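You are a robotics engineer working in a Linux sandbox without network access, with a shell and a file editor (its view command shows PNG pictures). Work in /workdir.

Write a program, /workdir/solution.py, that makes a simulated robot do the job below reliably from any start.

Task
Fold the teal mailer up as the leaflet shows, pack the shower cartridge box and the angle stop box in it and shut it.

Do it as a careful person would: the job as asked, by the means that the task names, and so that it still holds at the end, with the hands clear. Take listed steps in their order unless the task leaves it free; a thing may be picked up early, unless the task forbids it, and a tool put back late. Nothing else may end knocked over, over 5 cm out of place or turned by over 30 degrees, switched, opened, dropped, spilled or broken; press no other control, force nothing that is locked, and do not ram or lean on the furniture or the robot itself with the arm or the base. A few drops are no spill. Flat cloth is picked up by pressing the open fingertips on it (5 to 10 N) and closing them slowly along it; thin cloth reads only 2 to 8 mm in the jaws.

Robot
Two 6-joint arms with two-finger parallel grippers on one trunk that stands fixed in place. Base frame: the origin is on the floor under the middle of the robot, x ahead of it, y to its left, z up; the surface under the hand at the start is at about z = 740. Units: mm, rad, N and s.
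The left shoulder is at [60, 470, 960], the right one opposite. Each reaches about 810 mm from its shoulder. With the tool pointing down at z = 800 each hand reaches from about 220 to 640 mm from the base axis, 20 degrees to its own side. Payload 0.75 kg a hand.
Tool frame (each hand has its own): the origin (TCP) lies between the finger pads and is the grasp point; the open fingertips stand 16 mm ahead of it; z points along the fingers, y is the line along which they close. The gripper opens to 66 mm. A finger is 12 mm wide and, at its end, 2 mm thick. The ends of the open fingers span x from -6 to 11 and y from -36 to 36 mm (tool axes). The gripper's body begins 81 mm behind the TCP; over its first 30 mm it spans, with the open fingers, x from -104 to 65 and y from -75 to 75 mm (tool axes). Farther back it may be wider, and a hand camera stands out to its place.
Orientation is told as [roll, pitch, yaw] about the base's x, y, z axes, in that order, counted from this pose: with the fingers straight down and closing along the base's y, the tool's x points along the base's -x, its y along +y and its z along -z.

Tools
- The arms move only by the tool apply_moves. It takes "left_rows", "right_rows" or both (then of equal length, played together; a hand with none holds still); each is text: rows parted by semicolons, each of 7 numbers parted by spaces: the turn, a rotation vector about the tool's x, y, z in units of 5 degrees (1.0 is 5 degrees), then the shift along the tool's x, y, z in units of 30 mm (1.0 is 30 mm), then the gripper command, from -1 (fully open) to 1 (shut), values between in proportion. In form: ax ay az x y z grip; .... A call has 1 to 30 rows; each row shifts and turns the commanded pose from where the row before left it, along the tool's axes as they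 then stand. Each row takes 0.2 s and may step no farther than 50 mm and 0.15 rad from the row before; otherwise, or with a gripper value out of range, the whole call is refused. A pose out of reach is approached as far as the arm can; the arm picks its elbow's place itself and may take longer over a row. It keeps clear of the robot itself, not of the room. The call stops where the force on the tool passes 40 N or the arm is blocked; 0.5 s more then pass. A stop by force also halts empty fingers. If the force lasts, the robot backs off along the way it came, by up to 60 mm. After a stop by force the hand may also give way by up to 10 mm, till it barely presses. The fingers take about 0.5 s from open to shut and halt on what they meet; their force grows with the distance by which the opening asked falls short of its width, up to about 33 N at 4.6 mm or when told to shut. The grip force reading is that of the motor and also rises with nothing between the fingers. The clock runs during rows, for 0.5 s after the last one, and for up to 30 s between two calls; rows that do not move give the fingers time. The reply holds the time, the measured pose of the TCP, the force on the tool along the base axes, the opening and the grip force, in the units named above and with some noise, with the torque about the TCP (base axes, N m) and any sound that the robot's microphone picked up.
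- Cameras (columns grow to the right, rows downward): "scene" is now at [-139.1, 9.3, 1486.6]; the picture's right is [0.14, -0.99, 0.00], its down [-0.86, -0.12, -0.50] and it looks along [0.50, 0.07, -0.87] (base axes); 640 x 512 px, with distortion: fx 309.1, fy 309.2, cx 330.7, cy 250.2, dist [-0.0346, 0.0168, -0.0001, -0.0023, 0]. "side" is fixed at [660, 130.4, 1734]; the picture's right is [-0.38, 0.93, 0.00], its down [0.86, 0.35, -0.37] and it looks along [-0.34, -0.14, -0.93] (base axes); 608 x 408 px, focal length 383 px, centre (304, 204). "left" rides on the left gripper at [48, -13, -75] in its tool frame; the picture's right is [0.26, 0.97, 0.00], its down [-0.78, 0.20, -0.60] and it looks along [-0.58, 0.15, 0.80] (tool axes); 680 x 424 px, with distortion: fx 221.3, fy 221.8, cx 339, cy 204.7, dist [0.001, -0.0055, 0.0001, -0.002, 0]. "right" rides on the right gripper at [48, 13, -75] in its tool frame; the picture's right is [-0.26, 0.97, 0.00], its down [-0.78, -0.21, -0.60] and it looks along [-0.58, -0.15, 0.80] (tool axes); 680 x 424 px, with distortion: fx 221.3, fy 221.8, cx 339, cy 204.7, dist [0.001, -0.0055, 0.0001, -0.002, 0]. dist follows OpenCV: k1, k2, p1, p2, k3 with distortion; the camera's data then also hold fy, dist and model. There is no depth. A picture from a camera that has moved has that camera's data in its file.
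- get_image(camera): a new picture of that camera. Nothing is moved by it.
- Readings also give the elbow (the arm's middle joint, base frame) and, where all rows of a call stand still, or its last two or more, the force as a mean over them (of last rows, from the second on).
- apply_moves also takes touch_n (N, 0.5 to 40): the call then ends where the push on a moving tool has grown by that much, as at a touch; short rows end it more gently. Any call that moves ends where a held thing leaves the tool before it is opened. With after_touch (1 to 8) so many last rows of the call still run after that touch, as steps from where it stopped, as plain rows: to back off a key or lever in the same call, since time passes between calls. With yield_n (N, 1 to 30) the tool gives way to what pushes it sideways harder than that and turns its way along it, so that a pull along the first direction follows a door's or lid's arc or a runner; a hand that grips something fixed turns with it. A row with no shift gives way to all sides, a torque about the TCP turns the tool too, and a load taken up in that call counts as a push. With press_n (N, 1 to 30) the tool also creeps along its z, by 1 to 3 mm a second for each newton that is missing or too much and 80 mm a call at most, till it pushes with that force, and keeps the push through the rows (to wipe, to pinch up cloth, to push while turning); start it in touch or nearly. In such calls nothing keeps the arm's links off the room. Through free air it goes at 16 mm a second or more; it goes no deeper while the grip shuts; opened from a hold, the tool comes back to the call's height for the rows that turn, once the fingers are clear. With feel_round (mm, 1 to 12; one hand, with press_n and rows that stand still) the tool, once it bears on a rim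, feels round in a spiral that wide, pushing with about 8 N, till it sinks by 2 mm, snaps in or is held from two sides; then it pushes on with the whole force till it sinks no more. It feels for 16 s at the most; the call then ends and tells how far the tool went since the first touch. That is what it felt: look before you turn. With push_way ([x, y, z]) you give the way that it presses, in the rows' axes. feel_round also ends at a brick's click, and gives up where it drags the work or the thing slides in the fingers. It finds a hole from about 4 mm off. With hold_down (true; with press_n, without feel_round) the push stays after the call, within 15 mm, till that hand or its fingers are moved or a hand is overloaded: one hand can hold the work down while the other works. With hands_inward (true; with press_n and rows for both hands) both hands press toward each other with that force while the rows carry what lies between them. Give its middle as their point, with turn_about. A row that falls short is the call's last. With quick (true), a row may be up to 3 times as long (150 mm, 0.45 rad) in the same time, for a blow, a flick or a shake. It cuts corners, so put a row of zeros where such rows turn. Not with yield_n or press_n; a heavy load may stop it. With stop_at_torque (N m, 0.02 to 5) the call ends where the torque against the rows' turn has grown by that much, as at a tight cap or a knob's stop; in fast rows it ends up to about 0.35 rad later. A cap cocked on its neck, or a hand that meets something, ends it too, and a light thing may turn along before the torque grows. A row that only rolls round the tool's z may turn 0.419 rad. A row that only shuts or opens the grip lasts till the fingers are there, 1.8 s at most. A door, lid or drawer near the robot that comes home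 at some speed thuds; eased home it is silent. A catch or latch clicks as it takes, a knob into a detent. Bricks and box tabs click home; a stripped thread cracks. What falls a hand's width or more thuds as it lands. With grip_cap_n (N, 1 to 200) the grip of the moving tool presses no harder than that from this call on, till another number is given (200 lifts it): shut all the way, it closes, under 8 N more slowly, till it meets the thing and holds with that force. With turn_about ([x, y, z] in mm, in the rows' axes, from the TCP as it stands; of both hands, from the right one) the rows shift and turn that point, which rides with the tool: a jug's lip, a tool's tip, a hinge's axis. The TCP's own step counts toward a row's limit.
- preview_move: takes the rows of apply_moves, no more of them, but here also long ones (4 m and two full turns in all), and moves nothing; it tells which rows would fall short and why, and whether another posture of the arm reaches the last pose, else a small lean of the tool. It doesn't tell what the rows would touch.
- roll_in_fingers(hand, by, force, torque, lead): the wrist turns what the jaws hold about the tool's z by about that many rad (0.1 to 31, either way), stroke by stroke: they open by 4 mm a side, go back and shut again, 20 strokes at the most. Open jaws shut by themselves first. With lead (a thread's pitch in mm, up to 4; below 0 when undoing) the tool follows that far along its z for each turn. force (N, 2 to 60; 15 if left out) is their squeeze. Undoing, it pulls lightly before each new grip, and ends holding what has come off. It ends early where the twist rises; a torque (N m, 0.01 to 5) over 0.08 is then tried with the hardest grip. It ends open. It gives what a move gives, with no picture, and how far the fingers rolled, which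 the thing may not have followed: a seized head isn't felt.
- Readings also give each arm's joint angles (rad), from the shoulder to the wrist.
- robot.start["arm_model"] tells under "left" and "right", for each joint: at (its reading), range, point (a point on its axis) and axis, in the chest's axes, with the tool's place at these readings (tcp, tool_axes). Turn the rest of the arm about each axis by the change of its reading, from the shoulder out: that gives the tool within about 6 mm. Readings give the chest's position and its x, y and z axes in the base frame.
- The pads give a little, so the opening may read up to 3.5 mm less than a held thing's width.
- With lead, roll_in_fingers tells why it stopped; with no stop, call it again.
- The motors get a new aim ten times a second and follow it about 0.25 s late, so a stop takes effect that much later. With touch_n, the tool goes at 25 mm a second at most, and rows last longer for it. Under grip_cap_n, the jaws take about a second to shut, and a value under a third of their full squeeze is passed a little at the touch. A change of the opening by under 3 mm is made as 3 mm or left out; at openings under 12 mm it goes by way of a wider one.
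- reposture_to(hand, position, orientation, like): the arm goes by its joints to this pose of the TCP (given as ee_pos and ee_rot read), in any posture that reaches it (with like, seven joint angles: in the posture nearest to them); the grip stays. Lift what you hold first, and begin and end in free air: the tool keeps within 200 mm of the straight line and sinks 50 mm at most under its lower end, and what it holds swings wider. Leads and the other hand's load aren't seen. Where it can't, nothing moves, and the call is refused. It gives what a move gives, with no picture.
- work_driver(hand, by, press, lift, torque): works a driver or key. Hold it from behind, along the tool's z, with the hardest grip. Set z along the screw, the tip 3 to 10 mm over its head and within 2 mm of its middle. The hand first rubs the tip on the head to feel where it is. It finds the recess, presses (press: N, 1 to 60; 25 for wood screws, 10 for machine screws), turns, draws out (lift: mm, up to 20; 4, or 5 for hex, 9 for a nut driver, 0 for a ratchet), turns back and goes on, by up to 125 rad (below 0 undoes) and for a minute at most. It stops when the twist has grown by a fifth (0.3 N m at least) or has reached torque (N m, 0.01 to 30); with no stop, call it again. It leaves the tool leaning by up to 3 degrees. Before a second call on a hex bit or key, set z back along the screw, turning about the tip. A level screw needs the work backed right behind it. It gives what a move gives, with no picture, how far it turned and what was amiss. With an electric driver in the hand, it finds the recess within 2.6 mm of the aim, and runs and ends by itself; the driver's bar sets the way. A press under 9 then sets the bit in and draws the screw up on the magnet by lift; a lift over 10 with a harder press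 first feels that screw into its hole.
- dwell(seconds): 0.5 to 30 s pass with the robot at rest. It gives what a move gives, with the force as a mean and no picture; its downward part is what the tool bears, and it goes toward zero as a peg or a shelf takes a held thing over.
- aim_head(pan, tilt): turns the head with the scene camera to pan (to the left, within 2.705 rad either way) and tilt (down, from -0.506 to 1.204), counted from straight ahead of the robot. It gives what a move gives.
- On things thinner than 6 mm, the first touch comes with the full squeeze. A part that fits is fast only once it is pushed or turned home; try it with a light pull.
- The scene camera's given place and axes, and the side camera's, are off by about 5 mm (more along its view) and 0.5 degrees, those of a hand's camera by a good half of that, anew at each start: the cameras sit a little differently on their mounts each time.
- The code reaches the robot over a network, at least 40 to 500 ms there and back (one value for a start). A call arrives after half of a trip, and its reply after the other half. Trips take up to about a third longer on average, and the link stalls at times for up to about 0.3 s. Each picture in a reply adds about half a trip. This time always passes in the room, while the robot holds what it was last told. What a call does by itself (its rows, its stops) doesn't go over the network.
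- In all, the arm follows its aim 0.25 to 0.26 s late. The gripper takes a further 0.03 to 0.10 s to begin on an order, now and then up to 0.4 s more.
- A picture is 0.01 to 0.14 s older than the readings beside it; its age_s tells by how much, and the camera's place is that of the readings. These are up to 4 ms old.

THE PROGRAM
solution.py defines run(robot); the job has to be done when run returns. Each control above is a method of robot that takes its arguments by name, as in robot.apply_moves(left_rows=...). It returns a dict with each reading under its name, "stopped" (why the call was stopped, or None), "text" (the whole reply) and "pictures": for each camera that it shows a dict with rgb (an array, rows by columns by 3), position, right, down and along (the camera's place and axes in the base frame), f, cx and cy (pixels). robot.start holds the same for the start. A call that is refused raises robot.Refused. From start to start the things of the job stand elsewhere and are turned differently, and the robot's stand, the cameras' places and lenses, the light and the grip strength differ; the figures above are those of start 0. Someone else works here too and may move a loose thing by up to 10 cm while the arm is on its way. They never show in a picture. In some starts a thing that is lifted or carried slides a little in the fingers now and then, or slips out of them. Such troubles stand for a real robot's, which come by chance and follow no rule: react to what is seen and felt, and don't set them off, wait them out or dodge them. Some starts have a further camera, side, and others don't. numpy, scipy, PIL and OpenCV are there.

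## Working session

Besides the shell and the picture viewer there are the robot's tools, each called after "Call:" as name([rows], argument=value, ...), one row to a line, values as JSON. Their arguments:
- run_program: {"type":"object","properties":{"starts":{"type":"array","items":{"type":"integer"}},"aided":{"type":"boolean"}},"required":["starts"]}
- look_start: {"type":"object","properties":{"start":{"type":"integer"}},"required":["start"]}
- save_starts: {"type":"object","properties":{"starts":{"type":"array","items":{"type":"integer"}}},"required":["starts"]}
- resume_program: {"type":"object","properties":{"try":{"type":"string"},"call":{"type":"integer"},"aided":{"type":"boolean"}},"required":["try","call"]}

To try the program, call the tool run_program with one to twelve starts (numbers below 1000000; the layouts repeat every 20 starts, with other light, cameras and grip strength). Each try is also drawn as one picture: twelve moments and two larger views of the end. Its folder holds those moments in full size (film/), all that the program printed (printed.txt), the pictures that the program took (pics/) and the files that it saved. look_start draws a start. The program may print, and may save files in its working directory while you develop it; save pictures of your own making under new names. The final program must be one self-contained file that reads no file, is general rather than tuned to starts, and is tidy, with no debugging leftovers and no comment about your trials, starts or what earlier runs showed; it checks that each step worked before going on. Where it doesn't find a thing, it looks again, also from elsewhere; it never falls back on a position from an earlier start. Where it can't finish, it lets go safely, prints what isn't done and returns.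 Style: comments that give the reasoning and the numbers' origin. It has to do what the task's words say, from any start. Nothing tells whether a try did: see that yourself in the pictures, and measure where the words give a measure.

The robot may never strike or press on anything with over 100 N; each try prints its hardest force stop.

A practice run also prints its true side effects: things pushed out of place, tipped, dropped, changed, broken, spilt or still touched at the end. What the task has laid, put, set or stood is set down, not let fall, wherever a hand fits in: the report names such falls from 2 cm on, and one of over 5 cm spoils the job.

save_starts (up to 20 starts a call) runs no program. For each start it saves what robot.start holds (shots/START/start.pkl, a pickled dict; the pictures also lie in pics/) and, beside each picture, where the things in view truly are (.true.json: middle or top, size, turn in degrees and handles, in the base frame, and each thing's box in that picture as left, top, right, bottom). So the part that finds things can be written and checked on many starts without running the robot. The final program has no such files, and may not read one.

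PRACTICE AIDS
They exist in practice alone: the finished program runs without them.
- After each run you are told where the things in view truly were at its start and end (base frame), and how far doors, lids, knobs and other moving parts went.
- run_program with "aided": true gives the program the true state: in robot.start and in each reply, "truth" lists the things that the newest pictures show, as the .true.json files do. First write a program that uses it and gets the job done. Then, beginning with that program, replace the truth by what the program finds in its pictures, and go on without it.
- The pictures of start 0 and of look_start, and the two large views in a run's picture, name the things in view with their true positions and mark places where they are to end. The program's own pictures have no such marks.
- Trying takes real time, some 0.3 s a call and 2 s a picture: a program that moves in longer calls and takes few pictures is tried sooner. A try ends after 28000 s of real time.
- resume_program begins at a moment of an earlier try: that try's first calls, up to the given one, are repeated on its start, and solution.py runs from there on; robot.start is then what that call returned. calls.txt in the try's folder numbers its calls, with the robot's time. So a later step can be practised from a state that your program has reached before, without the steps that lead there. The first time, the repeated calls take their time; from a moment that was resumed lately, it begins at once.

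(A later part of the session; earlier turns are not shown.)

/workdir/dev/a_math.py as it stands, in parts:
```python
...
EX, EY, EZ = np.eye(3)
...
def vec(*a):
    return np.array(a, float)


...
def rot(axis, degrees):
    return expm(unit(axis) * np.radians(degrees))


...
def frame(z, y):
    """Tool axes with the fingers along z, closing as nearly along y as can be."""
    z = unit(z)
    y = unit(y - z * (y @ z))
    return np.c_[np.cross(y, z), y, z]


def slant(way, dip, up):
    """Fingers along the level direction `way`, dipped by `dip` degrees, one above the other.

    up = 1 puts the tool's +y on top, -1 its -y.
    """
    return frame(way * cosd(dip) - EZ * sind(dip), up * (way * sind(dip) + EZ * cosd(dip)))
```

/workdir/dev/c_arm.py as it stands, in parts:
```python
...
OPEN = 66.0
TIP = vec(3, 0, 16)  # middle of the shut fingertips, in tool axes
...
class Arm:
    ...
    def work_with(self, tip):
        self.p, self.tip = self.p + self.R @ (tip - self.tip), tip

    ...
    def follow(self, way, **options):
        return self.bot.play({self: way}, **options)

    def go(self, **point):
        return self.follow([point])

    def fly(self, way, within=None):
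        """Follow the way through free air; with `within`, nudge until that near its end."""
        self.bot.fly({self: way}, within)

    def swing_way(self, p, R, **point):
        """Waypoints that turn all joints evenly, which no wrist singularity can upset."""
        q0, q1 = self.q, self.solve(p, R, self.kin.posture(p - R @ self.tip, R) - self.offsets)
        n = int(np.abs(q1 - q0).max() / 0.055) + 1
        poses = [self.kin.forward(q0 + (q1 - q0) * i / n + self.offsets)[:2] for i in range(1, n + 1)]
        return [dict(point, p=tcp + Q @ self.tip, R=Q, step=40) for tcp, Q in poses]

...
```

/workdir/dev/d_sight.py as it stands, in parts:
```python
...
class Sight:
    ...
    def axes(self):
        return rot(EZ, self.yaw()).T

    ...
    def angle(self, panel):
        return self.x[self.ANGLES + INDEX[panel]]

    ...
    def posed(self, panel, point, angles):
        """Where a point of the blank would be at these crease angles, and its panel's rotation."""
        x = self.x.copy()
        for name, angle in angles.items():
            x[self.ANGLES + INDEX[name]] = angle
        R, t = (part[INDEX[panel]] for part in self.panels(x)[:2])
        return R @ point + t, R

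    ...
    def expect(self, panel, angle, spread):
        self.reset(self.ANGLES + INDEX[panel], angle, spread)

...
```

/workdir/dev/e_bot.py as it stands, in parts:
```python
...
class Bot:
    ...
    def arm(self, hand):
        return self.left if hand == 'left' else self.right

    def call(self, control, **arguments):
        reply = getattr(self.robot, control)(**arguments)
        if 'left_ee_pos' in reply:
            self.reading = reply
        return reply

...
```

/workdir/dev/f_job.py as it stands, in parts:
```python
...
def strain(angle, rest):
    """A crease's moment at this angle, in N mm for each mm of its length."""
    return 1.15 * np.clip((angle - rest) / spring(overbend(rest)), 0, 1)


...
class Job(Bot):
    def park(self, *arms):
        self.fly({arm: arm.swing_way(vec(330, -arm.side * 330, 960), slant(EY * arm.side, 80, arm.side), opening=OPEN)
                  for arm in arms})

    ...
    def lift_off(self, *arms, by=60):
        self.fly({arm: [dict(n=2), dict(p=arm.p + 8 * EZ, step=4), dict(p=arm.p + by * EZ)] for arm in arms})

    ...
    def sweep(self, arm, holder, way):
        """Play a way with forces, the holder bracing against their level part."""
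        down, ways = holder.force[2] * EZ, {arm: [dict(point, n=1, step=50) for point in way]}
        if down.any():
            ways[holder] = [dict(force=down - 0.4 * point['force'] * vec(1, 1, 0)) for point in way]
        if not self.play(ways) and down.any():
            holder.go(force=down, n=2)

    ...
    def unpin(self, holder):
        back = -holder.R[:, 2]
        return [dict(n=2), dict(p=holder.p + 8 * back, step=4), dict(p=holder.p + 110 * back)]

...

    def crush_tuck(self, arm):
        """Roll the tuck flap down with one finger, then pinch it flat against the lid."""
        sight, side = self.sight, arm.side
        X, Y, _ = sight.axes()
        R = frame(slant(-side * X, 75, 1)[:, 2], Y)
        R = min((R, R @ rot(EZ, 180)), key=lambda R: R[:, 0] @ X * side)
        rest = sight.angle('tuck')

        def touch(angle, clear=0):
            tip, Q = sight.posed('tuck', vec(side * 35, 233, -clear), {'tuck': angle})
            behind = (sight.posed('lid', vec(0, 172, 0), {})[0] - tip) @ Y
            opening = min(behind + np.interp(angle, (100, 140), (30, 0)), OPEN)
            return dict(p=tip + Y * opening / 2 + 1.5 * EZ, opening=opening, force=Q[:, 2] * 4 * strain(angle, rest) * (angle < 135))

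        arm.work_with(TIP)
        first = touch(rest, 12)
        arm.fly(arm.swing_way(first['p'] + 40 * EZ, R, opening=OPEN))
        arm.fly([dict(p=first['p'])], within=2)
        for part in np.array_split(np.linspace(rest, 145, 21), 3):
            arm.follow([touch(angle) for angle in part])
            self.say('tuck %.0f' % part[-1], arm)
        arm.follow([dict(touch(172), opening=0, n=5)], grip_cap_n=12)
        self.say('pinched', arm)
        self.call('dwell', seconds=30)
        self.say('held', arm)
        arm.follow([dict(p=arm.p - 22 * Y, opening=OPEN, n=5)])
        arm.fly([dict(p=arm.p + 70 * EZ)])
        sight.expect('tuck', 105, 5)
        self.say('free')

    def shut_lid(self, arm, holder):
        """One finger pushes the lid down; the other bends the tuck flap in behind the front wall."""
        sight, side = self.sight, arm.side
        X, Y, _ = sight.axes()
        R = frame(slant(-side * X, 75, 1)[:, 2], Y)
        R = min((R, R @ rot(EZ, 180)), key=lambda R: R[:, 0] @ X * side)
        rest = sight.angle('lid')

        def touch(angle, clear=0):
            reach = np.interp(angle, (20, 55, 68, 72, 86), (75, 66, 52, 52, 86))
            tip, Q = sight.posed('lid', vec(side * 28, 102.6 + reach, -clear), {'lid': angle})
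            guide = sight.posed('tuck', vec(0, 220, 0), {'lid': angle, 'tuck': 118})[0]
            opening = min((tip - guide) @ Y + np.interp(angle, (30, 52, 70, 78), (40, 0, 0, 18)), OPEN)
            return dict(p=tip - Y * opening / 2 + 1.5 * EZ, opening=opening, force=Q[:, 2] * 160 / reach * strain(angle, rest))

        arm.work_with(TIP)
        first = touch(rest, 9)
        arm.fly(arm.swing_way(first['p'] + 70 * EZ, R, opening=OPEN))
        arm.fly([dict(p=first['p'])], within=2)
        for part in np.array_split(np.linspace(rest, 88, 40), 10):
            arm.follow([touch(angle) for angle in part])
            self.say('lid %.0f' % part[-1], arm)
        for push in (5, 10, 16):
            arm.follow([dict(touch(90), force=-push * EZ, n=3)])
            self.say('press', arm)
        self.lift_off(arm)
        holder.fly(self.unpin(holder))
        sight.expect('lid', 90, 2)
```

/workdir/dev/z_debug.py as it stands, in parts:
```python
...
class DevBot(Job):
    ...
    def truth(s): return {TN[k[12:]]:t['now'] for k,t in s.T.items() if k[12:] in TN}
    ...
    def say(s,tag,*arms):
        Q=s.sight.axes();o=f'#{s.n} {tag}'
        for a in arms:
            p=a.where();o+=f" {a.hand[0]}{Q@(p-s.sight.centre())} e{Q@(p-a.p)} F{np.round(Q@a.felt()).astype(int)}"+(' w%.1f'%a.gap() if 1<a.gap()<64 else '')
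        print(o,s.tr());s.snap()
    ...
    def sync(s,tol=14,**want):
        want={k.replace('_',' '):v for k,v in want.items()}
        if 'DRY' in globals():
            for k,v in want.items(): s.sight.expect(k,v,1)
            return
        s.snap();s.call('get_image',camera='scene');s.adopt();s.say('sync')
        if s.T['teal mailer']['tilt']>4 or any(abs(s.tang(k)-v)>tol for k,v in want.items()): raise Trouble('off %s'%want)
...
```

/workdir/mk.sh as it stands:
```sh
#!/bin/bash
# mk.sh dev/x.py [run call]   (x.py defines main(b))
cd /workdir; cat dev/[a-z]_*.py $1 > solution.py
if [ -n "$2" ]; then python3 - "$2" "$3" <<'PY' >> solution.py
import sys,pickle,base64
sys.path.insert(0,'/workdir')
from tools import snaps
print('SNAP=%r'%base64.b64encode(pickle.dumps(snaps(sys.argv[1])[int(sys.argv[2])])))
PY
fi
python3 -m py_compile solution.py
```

Call:
resume_program(try="047_start5", call=366, aided=true)

```text
start 5: the program ran to its end; ended at 1184 s after 31 calls; force stops 0; side effects: none; picture: runs/048_start5/film.png
truly, at the start (base frame, mm): teal mailer middle [402.0, -22.0, 741.0], turned -88.0 degrees; shower cartridge box middle [488.0, 238.0, 757.0], turned -36.0 degrees; teal mailer inside top [406.0, -22.0, 743.0], turned -88.0 degrees; angle stop box middle [405.0, -358.0, 756.0], turned 173.0 degrees; teal mailer right inner wall middle [407.0, -198.0, 741.0], turned to 0.0 degrees (shut 90.0, open 0.0); teal mailer left front ear middle [323.0, 88.0, 741.0], turned to -0.0 degrees (shut 90.0, open 0.0); teal mailer right wall top middle [406.0, -170.0, 741.0], turned to -0.0 degrees (shut 90.0, open 0.0); teal mailer right outer wall middle [405.0, -141.0, 741.0], turned to -0.0 degrees (shut 90.0, open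 0.0); teal mailer right front ear middle [330.0, -137.0, 741.0], turned to -0.0 degrees (shut 90.0, open 0.0); teal mailer left wall top middle [398.0, 126.0, 741.0], turned to -0.0 degrees (shut 90.0, open 0.0); teal mailer left inner wall middle [397.0, 154.0, 741.0], turned to 0.0 degrees (shut 90.0, open 0.0); teal mailer left outer wall middle [398.0, 97.0, 741.0], turned to -0.0 degrees (shut 90.0, open 0.0); teal mailer right back ear middle [481.0, -132.0, 741.0], turned to 0.0 degrees (shut 90.0, open 0.0); teal mailer front wall middle [325.0, -24.0, 741.0], turned to 0.0 degrees (shut 90.0, open 0.0); teal mailer left back ear middle [474.0, 92.0, 741.0], turned to 0.0 degrees (shut 90.0, open 0.0); teal mailer right lid wing middle [558.0, -118.0, 741.0], turned to 0.0 degrees (shut 90.0, open 0.0)
truly, at the end (base frame, mm): teal mailer middle [342.0, -20.0, 741.0], turned -90.0 degrees; shower cartridge box middle [347.0, 21.0, 760.0], turned 90.0 degrees; teal mailer inside top [346.0, -20.0, 743.0], turned -90.0 degrees; angle stop box middle [345.0, -64.0, 759.0], turned 1.0 degrees; teal mailer right lid wing middle [340.0, -102.0, 809.0], turned to 88.8 degrees (shut 90.0, open 0.0); teal mailer right wall top middle [341.0, -110.0, 792.0], turned to 94.7 degrees (shut 90.0, open 0.0); teal mailer right outer wall middle [341.0, -113.0, 767.0], turned to 89.5 degrees (shut 90.0, open 0.0); teal mailer right inner wall middle [341.0, -106.0, 767.0], turned to 84.5 degrees (shut 90.0, open 0.0); teal mailer right back ear middle [370.0, -110.0, 765.0], turned to 89.4 degrees (shut 90.0, open 0.0); teal mailer left lid wing middle [341.0, 63.0, 809.0], turned to 87.8 degrees (shut 90.0, open 0.0); teal mailer left wall top middle [342.0, 70.0, 792.0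], turned to 94.7 degrees (shut 90.0, open 0.0); teal mailer left outer wall middle [342.0, 74.0, 767.0], turned to 89.5 degrees (shut 90.0, open 0.0); teal mailer left front ear middle [313.0, 71.0, 766.0], turned to 89.4 degrees (shut 90.0, open 0.0); teal mailer left inner wall middle [342.0, 67.0, 767.0], turned to 84.4 degrees (shut 90.0, open 0.0); teal mailer tuck flap middle [304.0, -20.0, 832.0], turned to 103.5 degrees (shut 90.0, open 0.0); teal mailer lid middle [353.0, -20.0, 823.0], turned to 51.9 degrees (shut 90.0, open 0.0)
truly, parts that move: teal mailer right inner wall turns from 90 (shut) to 0 (open) degrees: 0 at the start, 0 to 97.4 on the way, 84.5 at the end; teal mailer left front ear turns from 90 (shut) to 0 (open) degrees: -0 at the start, -0 to 89.4 on the way, 89.4 at the end; teal mailer right wall top turns from 90 (shut) to 0 (open) degrees: -0 at the start, -0 to 95.1 on the way, 94.7 at the end; teal mailer right outer wall turns from 90 (shut) to 0 (open) degrees: -0 at the start, -0 to 89.5 on the way, 89.5 at the end; teal mailer right front ear turns from 90 (shut) to 0 (open) degrees: -0 at the start, -0 to -0 on the way, -0 at the end; teal mailer left wall top turns from 90 (shut) to 0 (open) degrees: -0 at the start, -0 to 95.1 on the way, 94.7 at the end; teal mailer left inner wall turns from 90 (shut) to 0 (open) degrees: 0 at the start, 0 to 96.7 on the way, 84.4 at the end; teal mailer left outer wall turns from 90 (shut) to 0 (open) degrees: -0 at the start, -0 to 89.5 on the way, 89.5 at the end
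#370 tuck 78 l[-33.   47.2 159.9] e[ 2.  -3.9 -1.3] F[0 0 4] w61.4 or=90 back=89 lid=-2 tuck=85
#371 tuck 111 l[-33.3  45.1 140.3] e[ 1.7 -2.2 -3. ] F[7 5 2] w53.0 or=89 tuck=111
#372 tuck 145 l[-33.8  45.  137.5] e[1.2 3.1 8.7] F[-7 -5  6] w21.0 or=90 lid=1 tuck=131
#373 pinched l[-33.5  52.4 132.8] e[1.5 3.8 9.7] F[-1 -2  4] w5.1 tuck=172 M=(349 -21 741 y-94 t0)
#374 held l[-33.3  52.4 132.8] e[1.7 3.9 9.7] F[-1 -2  5] w5.0 
#376 free tuck=104
#377 sync 
#380 lid 8 l[-28.9  12.8 125.4] e[-0.9 -1.  -3.2] F[ 2  2 -2] w60.3 back=91 lid=6
#381 lid 17 l[-29.2   2.3 124. ] e[-1.2  1.1 -2.5] F[ 6  7 -1] w63.7 back=92 lid=12 M=(348 -21 741 y-94 t0)
#382 lid 26 l[-29.7  -6.7 122. ] e[-1.7  3.4  0.8] F[4 7 1] w63.8 lid=18 M=(346 -20 741 y-93 t0)
#383 lid 35 l[-29.3 -12.8 116.9] e[-1.3  3.   3. ] F[1 3 5] w59.0 lid=25 M=(345 -20 741 y-92 t0)
#384 lid 44 l[-28.5 -15.5 107.9] e[-0.5  0.6  2.4] F[-2  1  6] w44.6 lid=34 tuck=105 M=(343 -20 741 y-91 t0)
#385 lid 52 l[-27.9 -14.4 100.2] e[0.1 0.8 3.8] F[-1  0  6] w29.8 lid=42 tuck=131 M=(342 -20 741 y-91 t0)
#386 lid 61 l[-26.4 -19.9  87.8] e[ 1.6 -2.2  3.5] F[-2 -1  9] w36.5 lid=52 tuck=126
#387 lid 70 l[-25.3 -22.8  78.9] e[ 2.7 -4.2  5.3] F[-3 -2 11] w43.0 lid=60 tuck=123
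#388 lid 79 l[-28.7 -29.2  73.4] e[-0.7  8.5  4.1] F[5 7 2] w45.0 lid=67 tuck=111 M=(342 -20 741 y-90 t0)
#389 lid 88 l[-29.2 -30.1  71.8] e[-1.2 16.4 12.3] F[ 1  3 11] w42.4 lid=69 tuck=115
#390 press l[-29.1 -32.   67.9] e[-1.1 14.3 11.4] F[-4  1 14] w43.4 lid=73
#391 press l[-32.2 -44.3  52.5] e[-4.2  1.9 -4. ] F[ 2  2 12] w31.0 wr=89 wl=89 lid=90 tuck=106
#392 press l[-32.3 -46.6  50.4] e[-4.3 -0.4 -6.1] F[ 1  1 14] w28.3 lid=92 tuck=104
#397 sync back=91 wl=88 lid=52
END 397 ir=84 fel=89 rr=95 or=90 fer=89 rl=95 il=84 ol=90 ber=89 front=90 bel=89 wr=89 back=91 wl=88 lid=52 tuck=104 M=(342 -20 741 y-90 t0)
```

```bash
cd /workdir
cp dev/f_job.py old/f_job_048.py
python3 - <<'E'
s=open('/workdir/dev/f_job.py').read()
s=s[:s.index("    def crush_tuck")]+'''    def shut_lid(self, arm, holder):
        """One fingertip on the tuck flap steers it in behind the front wall; the other then presses the lid home."""
        sight, side = self.sight, arm.side
        X, Y, _ = sight.axes()
        upright = frame(slant(-side * X, 75, 1)[:, 2], Y)
        upright = min((upright, upright @ rot(EZ, 180)), key=lambda R: R[:, 0] @ X * side)
        rests = sight.angle('lid'), sight.angle('tuck')

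        def steer(lid, tuck, clear=0):
            angles = {'lid': lid, 'tuck': tuck}
            tip, Q = sight.posed('tuck', vec(0, 229, -clear), angles)
            hinge, L = sight.posed('lid', vec(0, 102.6, -1.5), angles)
            tilt = rot(X, np.interp(lid, (52, 60, 69), (0, 12, 21)))
            # The other fingertip rides just over the lid, ready to take over.
            opening = min((tip - hinge) @ L[:, 2] / -(tilt @ Y @ L[:, 2]) + np.interp(lid, (50, 66), (12, 0)), OPEN) if lid > 30 else 56
            force = Q[:, 2] * 5 * strain(tuck, rests[1]) + Q[:, 1] * np.interp(tuck, (80, 110), (0, 1.5))
            return dict(p=tip + tilt @ Y * opening / 2 + 1.5 * EZ, R=tilt @ upright, opening=opening, force=force)

        def press(lid, reach, push):
            tip = sight.posed('lid', vec(0, 102.6 + reach, -1.5), {'lid': lid})[0]
            return dict(p=tip - Y * 30, R=upright, opening=60, force=-push * EZ, n=2)

        arm.work_with(TIP)
        first = steer(*rests, 10)
        arm.fly(arm.swing_way(first['p'] + 50 * EZ, upright, opening=first['opening']))
        arm.fly([dict(p=first['p'])], within=1.5)
        stages = [rests, (18, rests[1] + 14), (35, rests[1] + 15), (52, rests[1] + 17), (55, 90), (59, 111), (64, 111), (69, 110)]
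        for a, b in zip(stages, stages[1:]):
            self.sweep(arm, holder, [steer(*angles) for angles in np.linspace(a, b, 7)[1:]])
            self.say('lid %s' % np.array(b), arm, holder)
        for lid, reach, push in ((70, 62, 3), (76, 68, 6), (83, 75, 7), (89, 80, 8), (92, 80, 12)):
            arm.follow([press(lid, reach, push)])
            self.say('press %.0f' % lid, arm)
        self.call('dwell', seconds=30)
        self.lift_off(arm)
        self.say('off')
        holder.fly(self.unpin(holder))
        sight.expect('lid', 90, 2)
'''
open('/workdir/dev/f_job.py','w').write(s)
E
cat > dev/x17.py <<'E'
def main(b):
    S=b.sight;L,R=b.arms
    b.S['verbose']=0
    R.go(force=-18*EZ,n=2);b.sync()
    b.shut_lid(L,R)
    b.park(L,R);b.sync()
    b.call('dwell',seconds=30);b.sync();print(b.truth())
E
./mk.sh dev/x17.py 047 366; python3 dry.py 5 2>&1 | cut -c1-220
```

```text
   ** CLOSE 373 ['shut_lid:1179', 'sweep:821'] {'left tuck': -7}
   ** CLOSE 374 ['shut_lid:1179', 'sweep:821'] {'left tuck': -9}
   ** CLOSE 375 ['shut_lid:1179', 'sweep:821'] {'left tuck': -10}
   ** CLOSE 376 ['shut_lid:1179', 'sweep:821'] {'left tuck': -2}
   ** CLOSE 377 ['shut_lid:1179', 'sweep:821'] {'left tuck': 0}
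   ** CLOSE 378 ['main:1270', 'shut_lid:1182'] {'left tuck': -10}
   ** CLOSE 379 ['main:1270', 'shut_lid:1182'] {'left tuck': -14}
   ** CLOSE 380 ['main:1270', 'shut_lid:1182'] {'left tuck': -4}
   ** CLOSE 381 ['main:1270', 'shut_lid:1182'] {'left tuck': 6}
   ** CLOSE 382 ['main:1270', 'shut_lid:1182'] {'left tuck': 9}
   ** CLOSE 384 ['shut_lid:1185', 'lift_off:735'] {'left tuck': 4}
   ** CLOSE 385 ['main:1270', 'shut_lid:1187'] {'right finger in flight rim right': 10}
dry ok ['END 388 ir=84 fel=89 rr=95 or=89 fer=89 rl=95 il=84 ol=90 ber=89 front=90 bel=89 wr=88 back=90 wl=88 lid=1 tuck=49 M=(348 -21 741 y-94 t0)']
```

Call:
resume_program(try="047_start5", call=366, aided=true)

```text
start 5: the program ran to its end; ended at 1205 s after 29 calls; force stops 0; side effects: none; picture: runs/049_start5/film.png
truly, at the start (base frame, mm): teal mailer middle [402.0, -22.0, 741.0], turned -88.0 degrees; shower cartridge box middle [488.0, 238.0, 757.0], turned -36.0 degrees; teal mailer inside top [406.0, -22.0, 743.0], turned -88.0 degrees; angle stop box middle [405.0, -358.0, 756.0], turned 173.0 degrees; teal mailer right inner wall middle [407.0, -198.0, 741.0], turned to 0.0 degrees (shut 90.0, open 0.0); teal mailer left front ear middle [323.0, 88.0, 741.0], turned to -0.0 degrees (shut 90.0, open 0.0); teal mailer right wall top middle [406.0, -170.0, 741.0], turned to -0.0 degrees (shut 90.0, open 0.0); teal mailer right outer wall middle [405.0, -141.0, 741.0], turned to -0.0 degrees (shut 90.0, open 0.0); teal mailer right front ear middle [330.0, -137.0, 741.0], turned to -0.0 degrees (shut 90.0, open 0.0); teal mailer left wall top middle [398.0, 126.0, 741.0], turned to -0.0 degrees (shut 90.0, open 0.0); teal mailer left inner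 wall middle [397.0, 154.0, 741.0], turned to 0.0 degrees (shut 90.0, open 0.0); teal mailer left outer wall middle [398.0, 97.0, 741.0], turned to -0.0 degrees (shut 90.0, open 0.0); teal mailer right back ear middle [481.0, -132.0, 741.0], turned to 0.0 degrees (shut 90.0, open 0.0); teal mailer front wall middle [325.0, -24.0, 741.0], turned to 0.0 degrees (shut 90.0, open 0.0); teal mailer left back ear middle [474.0, 92.0, 741.0], turned to 0.0 degrees (shut 90.0, open 0.0); teal mailer right lid wing middle [558.0, -118.0, 741.0], turned to 0.0 degrees (shut 90.0, open 0.0)
truly, at the end (base frame, mm): teal mailer middle [297.0, -14.0, 741.0], turned -91.0 degrees; shower cartridge box middle [304.0, 27.0, 760.0], turned 90.0 degrees; teal mailer inside top [301.0, -14.0, 743.0], turned -91.0 degrees; angle stop box middle [302.0, -58.0, 759.0], turned 1.0 degrees; teal mailer right lid wing middle [314.0, -97.0, 836.0], turned to 88.5 degrees (shut 90.0, open 0.0); teal mailer left lid wing middle [318.0, 68.0, 836.0], turned to 87.7 degrees (shut 90.0, open 0.0); teal mailer right wall top middle [295.0, -104.0, 792.0], turned to 93.7 degrees (shut 90.0, open 0.0); teal mailer right outer wall middle [294.0, -108.0, 767.0], turned to 89.5 degrees (shut 90.0, open 0.0); teal mailer left wall top middle [299.0, 76.0, 792.0], turned to 94.6 degrees (shut 90.0, open 0.0); teal mailer right inner wall middle [295.0, -100.0, 767.0], turned to 85.5 degrees (shut 90.0, open 0.0); teal mailer right front ear middle [265.0, -104.0, 766.0], turned to 89.4 degrees (shut 90.0, open 0.0); teal mailer left outer wall middle [299.0, 79.0, 767.0], turned to 89.5 degrees (shut 90.0, open 0.0); teal mailer tuck flap middle [298.0, -14.0, 891.0], turned to 63.9 degrees (shut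 90.0, open 0.0); teal mailer left inner wall middle [298.0, 72.0, 767.0], turned to 84.6 degrees (shut 90.0, open 0.0); teal mailer lid middle [334.0, -15.0, 840.0], turned to 17.6 degrees (shut 90.0, open 0.0); turned post middle [430.0, -635.0, 805.0], turned -90.0 degrees
truly, parts that move: teal mailer right inner wall turns from 90 (shut) to 0 (open) degrees: 0 at the start, 0 to 85.5 on the way, 85.5 at the end; teal mailer left front ear turns from 90 (shut) to 0 (open) degrees: -0 at the start, -0 to 89.4 on the way, 89.4 at the end; teal mailer right wall top turns from 90 (shut) to 0 (open) degrees: -0 at the start, -0 to 94.9 on the way, 93.7 at the end; teal mailer right outer wall turns from 90 (shut) to 0 (open) degrees: -0 at the start, -0 to 90.3 on the way, 89.5 at the end; teal mailer right front ear turns from 90 (shut) to 0 (open) degrees: -0 at the start, -0 to 89.7 on the way, 89.4 at the end; teal mailer left wall top turns from 90 (shut) to 0 (open) degrees: -0 at the start, -0 to 94.9 on the way, 94.6 at the end; teal mailer left inner wall turns from 90 (shut) to 0 (open) degrees: 0 at the start, 0 to 84.6 on the way, 84.6 at the end; teal mailer left outer wall turns from 90 (shut) to 0 (open) degrees: -0 at the start, -0 to 89.5 on the way, 89.5 at the end
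#368 sync M=(348 -21 742 y-94 t0)
#375 lid [18.  62.7] l[ -2.4  25.5 156. ] e[-2.4  2.   1. ] F[8 7 1] w55.7 r[90.1  3.8 52.2] e[ 2.1 -0.6 -1.8] F[-1  1 18] back=92 lid=14 tuck=64 M=(348 -21 741 y-94 t0)
#376 lid [35.  63.7] l[ -3.5  -7.  136.4] e[-3.5  2.4  2.8] F[6 5 1] w44.0 r[89.9  3.8 52.2] e[ 1.9 -0.7 -1.8] F[-1  1 20] or=90 lid=26 tuck=73
#377 lid [52.  65.7] l[ -3.6 -20.7 109.4] e[-3.6  3.1  4.5] F[-1  1  3] w53.0 r[90.   3.8 52.2] e[ 2.  -0.7 -1.8] F[ 0  1 20] lid=39 tuck=80
#378 lid [55 90] l[ -3.3 -13.8  96.2] e[-3.3  4.9  3.4] F[6 2 2] w56.3 r[90.   3.8 52.2] e[ 2.  -0.7 -1.8] F[ 0  3 20] or=89 lid=42 tuck=99
#379 lid [ 59 111] l[-4.1 -7.5 90.9] e[-4.1  8.2  6.8] F[6 2 1] w48.2 r[90.   3.7 52.2] e[ 2.  -0.7 -1.8] F[-2  4 18] or=90 lid=43 tuck=118
#380 lid [ 64 111] l[-5.4 -4.8 87.8] e[-5.4 15.3 10.1] F[6 4 1] w43.5 r[90.   3.7 52.2] e[ 2.  -0.8 -1.8] F[-2  5 19] lid=41 tuck=125
#381 lid [ 69 110] l[-5.6 -7.1 83.2] e[-5.6 15.9 12. ] F[4 2 4] w43.5 r[90.   3.7 52.2] e[ 2.  -0.8 -1.8] F[-2  6 18] or=89 lid=45 tuck=126
#382 press 70 l[-5.7 -5.9 95.6] e[-5.7 29.4 18.6] F[-3  5 11] w63.7 lid=30 tuck=66
#383 press 76 l[ -6.3 -11.1  96.1] e[-6.3 32.1 23.7] F[ 6 12 11] w63.8 ir=85 rr=94 or=90 fer=90 tuck=65 M=(343 -20 741 y-93 t0)
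#384 press 83 l[ -5.9 -13.6  94.6] e[-5.9 38.5 29.4] F[ 4 12 15] lid=32 tuck=63
#385 press 89 l[ -5.8 -13.   93.5] e[-5.8 45.1 35.9] F[-6  7 34] tuck=64
#386 press 92 l[ -5.7 -13.6  93.1] e[-5.7 44.6 39.8] F[-8  6 39] lid=33
!! 388 apply_moves stopped in row 1 (left hand): the held thing left the tool; the commanded pose is now the measured one 
#389 off ir=86 fer=89 il=85 back=91 lid=22 M=(294 -18 741 y-90 t0)
#393 sync lid=18 M=(297 -14 741 y-91 t0)
#395 sync 
{'inner right': 85.5, 'front ear left': 89.4, 'rim right': 93.7, 'outer right': 89.5, 'front ear right': 89.4, 'rim left': 94.6, 'inner left': 84.6, 'outer left': 89.5, 'back ear right': 89.4, 'front': 89.6, 'back ear left': 89.4, 'wing right': 88.5, 'back': 91.0, 'wing left': 87.7, 'lid': 17.6, 'tuck': 63.9}
END 395 ir=86 fel=89 rr=94 or=90 fer=89 rl=95 il=85 ol=90 ber=89 front=90 bel=89 wr=88 back=91 wl=88 lid=18 tuck=64 M=(297 -14 741 y-91 t0)
```

```bash
cd /workdir && ls dev && wc -l dev/*.py && cat mk.sh
```

```text
a_math.py
b_model.py
c_arm.py
d_sight.py
e_bot.py
f_job.py
lib.py
vis.py
x1.py
x10.py
x11.py
x12.py
x13.py
x14.py
x15.py
x16.py
x17.py
x2.py
x3.py
x4.py
x5.py
x6.py
x7.py
x8.py
x9.py
z_debug.py
   68 dev/a_math.py
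   75 dev/b_model.py
  213 dev/c_arm.py
  255 dev/d_sight.py
   64 dev/e_bot.py
  513 dev/f_job.py
  192 dev/lib.py
  112 dev/vis.py
   17 dev/x1.py
   31 dev/x10.py
   29 dev/x11.py
   30 dev/x12.py
   17 dev/x13.py
    9 dev/x14.py
   12 dev/x15.py
    7 dev/x16.py
    7 dev/x17.py
   23 dev/x2.py
    9 dev/x3.py
    5 dev/x4.py
   25 dev/x5.py
   30 dev/x6.py
   27 dev/x7.py
   25 dev/x8.py
   31 dev/x9.py
   77 dev/z_debug.py
 1903 total
#!/bin/bash
# mk.sh dev/x.py [run call]   (x.py defines main(b))
cd /workdir; cat dev/[a-z]_*.py $1 > solution.py
if [ -n "$2" ]; then python3 - "$2" "$3" <<'PY' >> solution.py
import sys,pickle,base64
sys.path.insert(0,'/workdir')
from tools import snaps
print('SNAP=%r'%base64.b64encode(pickle.dumps(snaps(sys.argv[1])[int(sys.argv[2])])))
PY
fi
python3 -m py_compile solution.py
```

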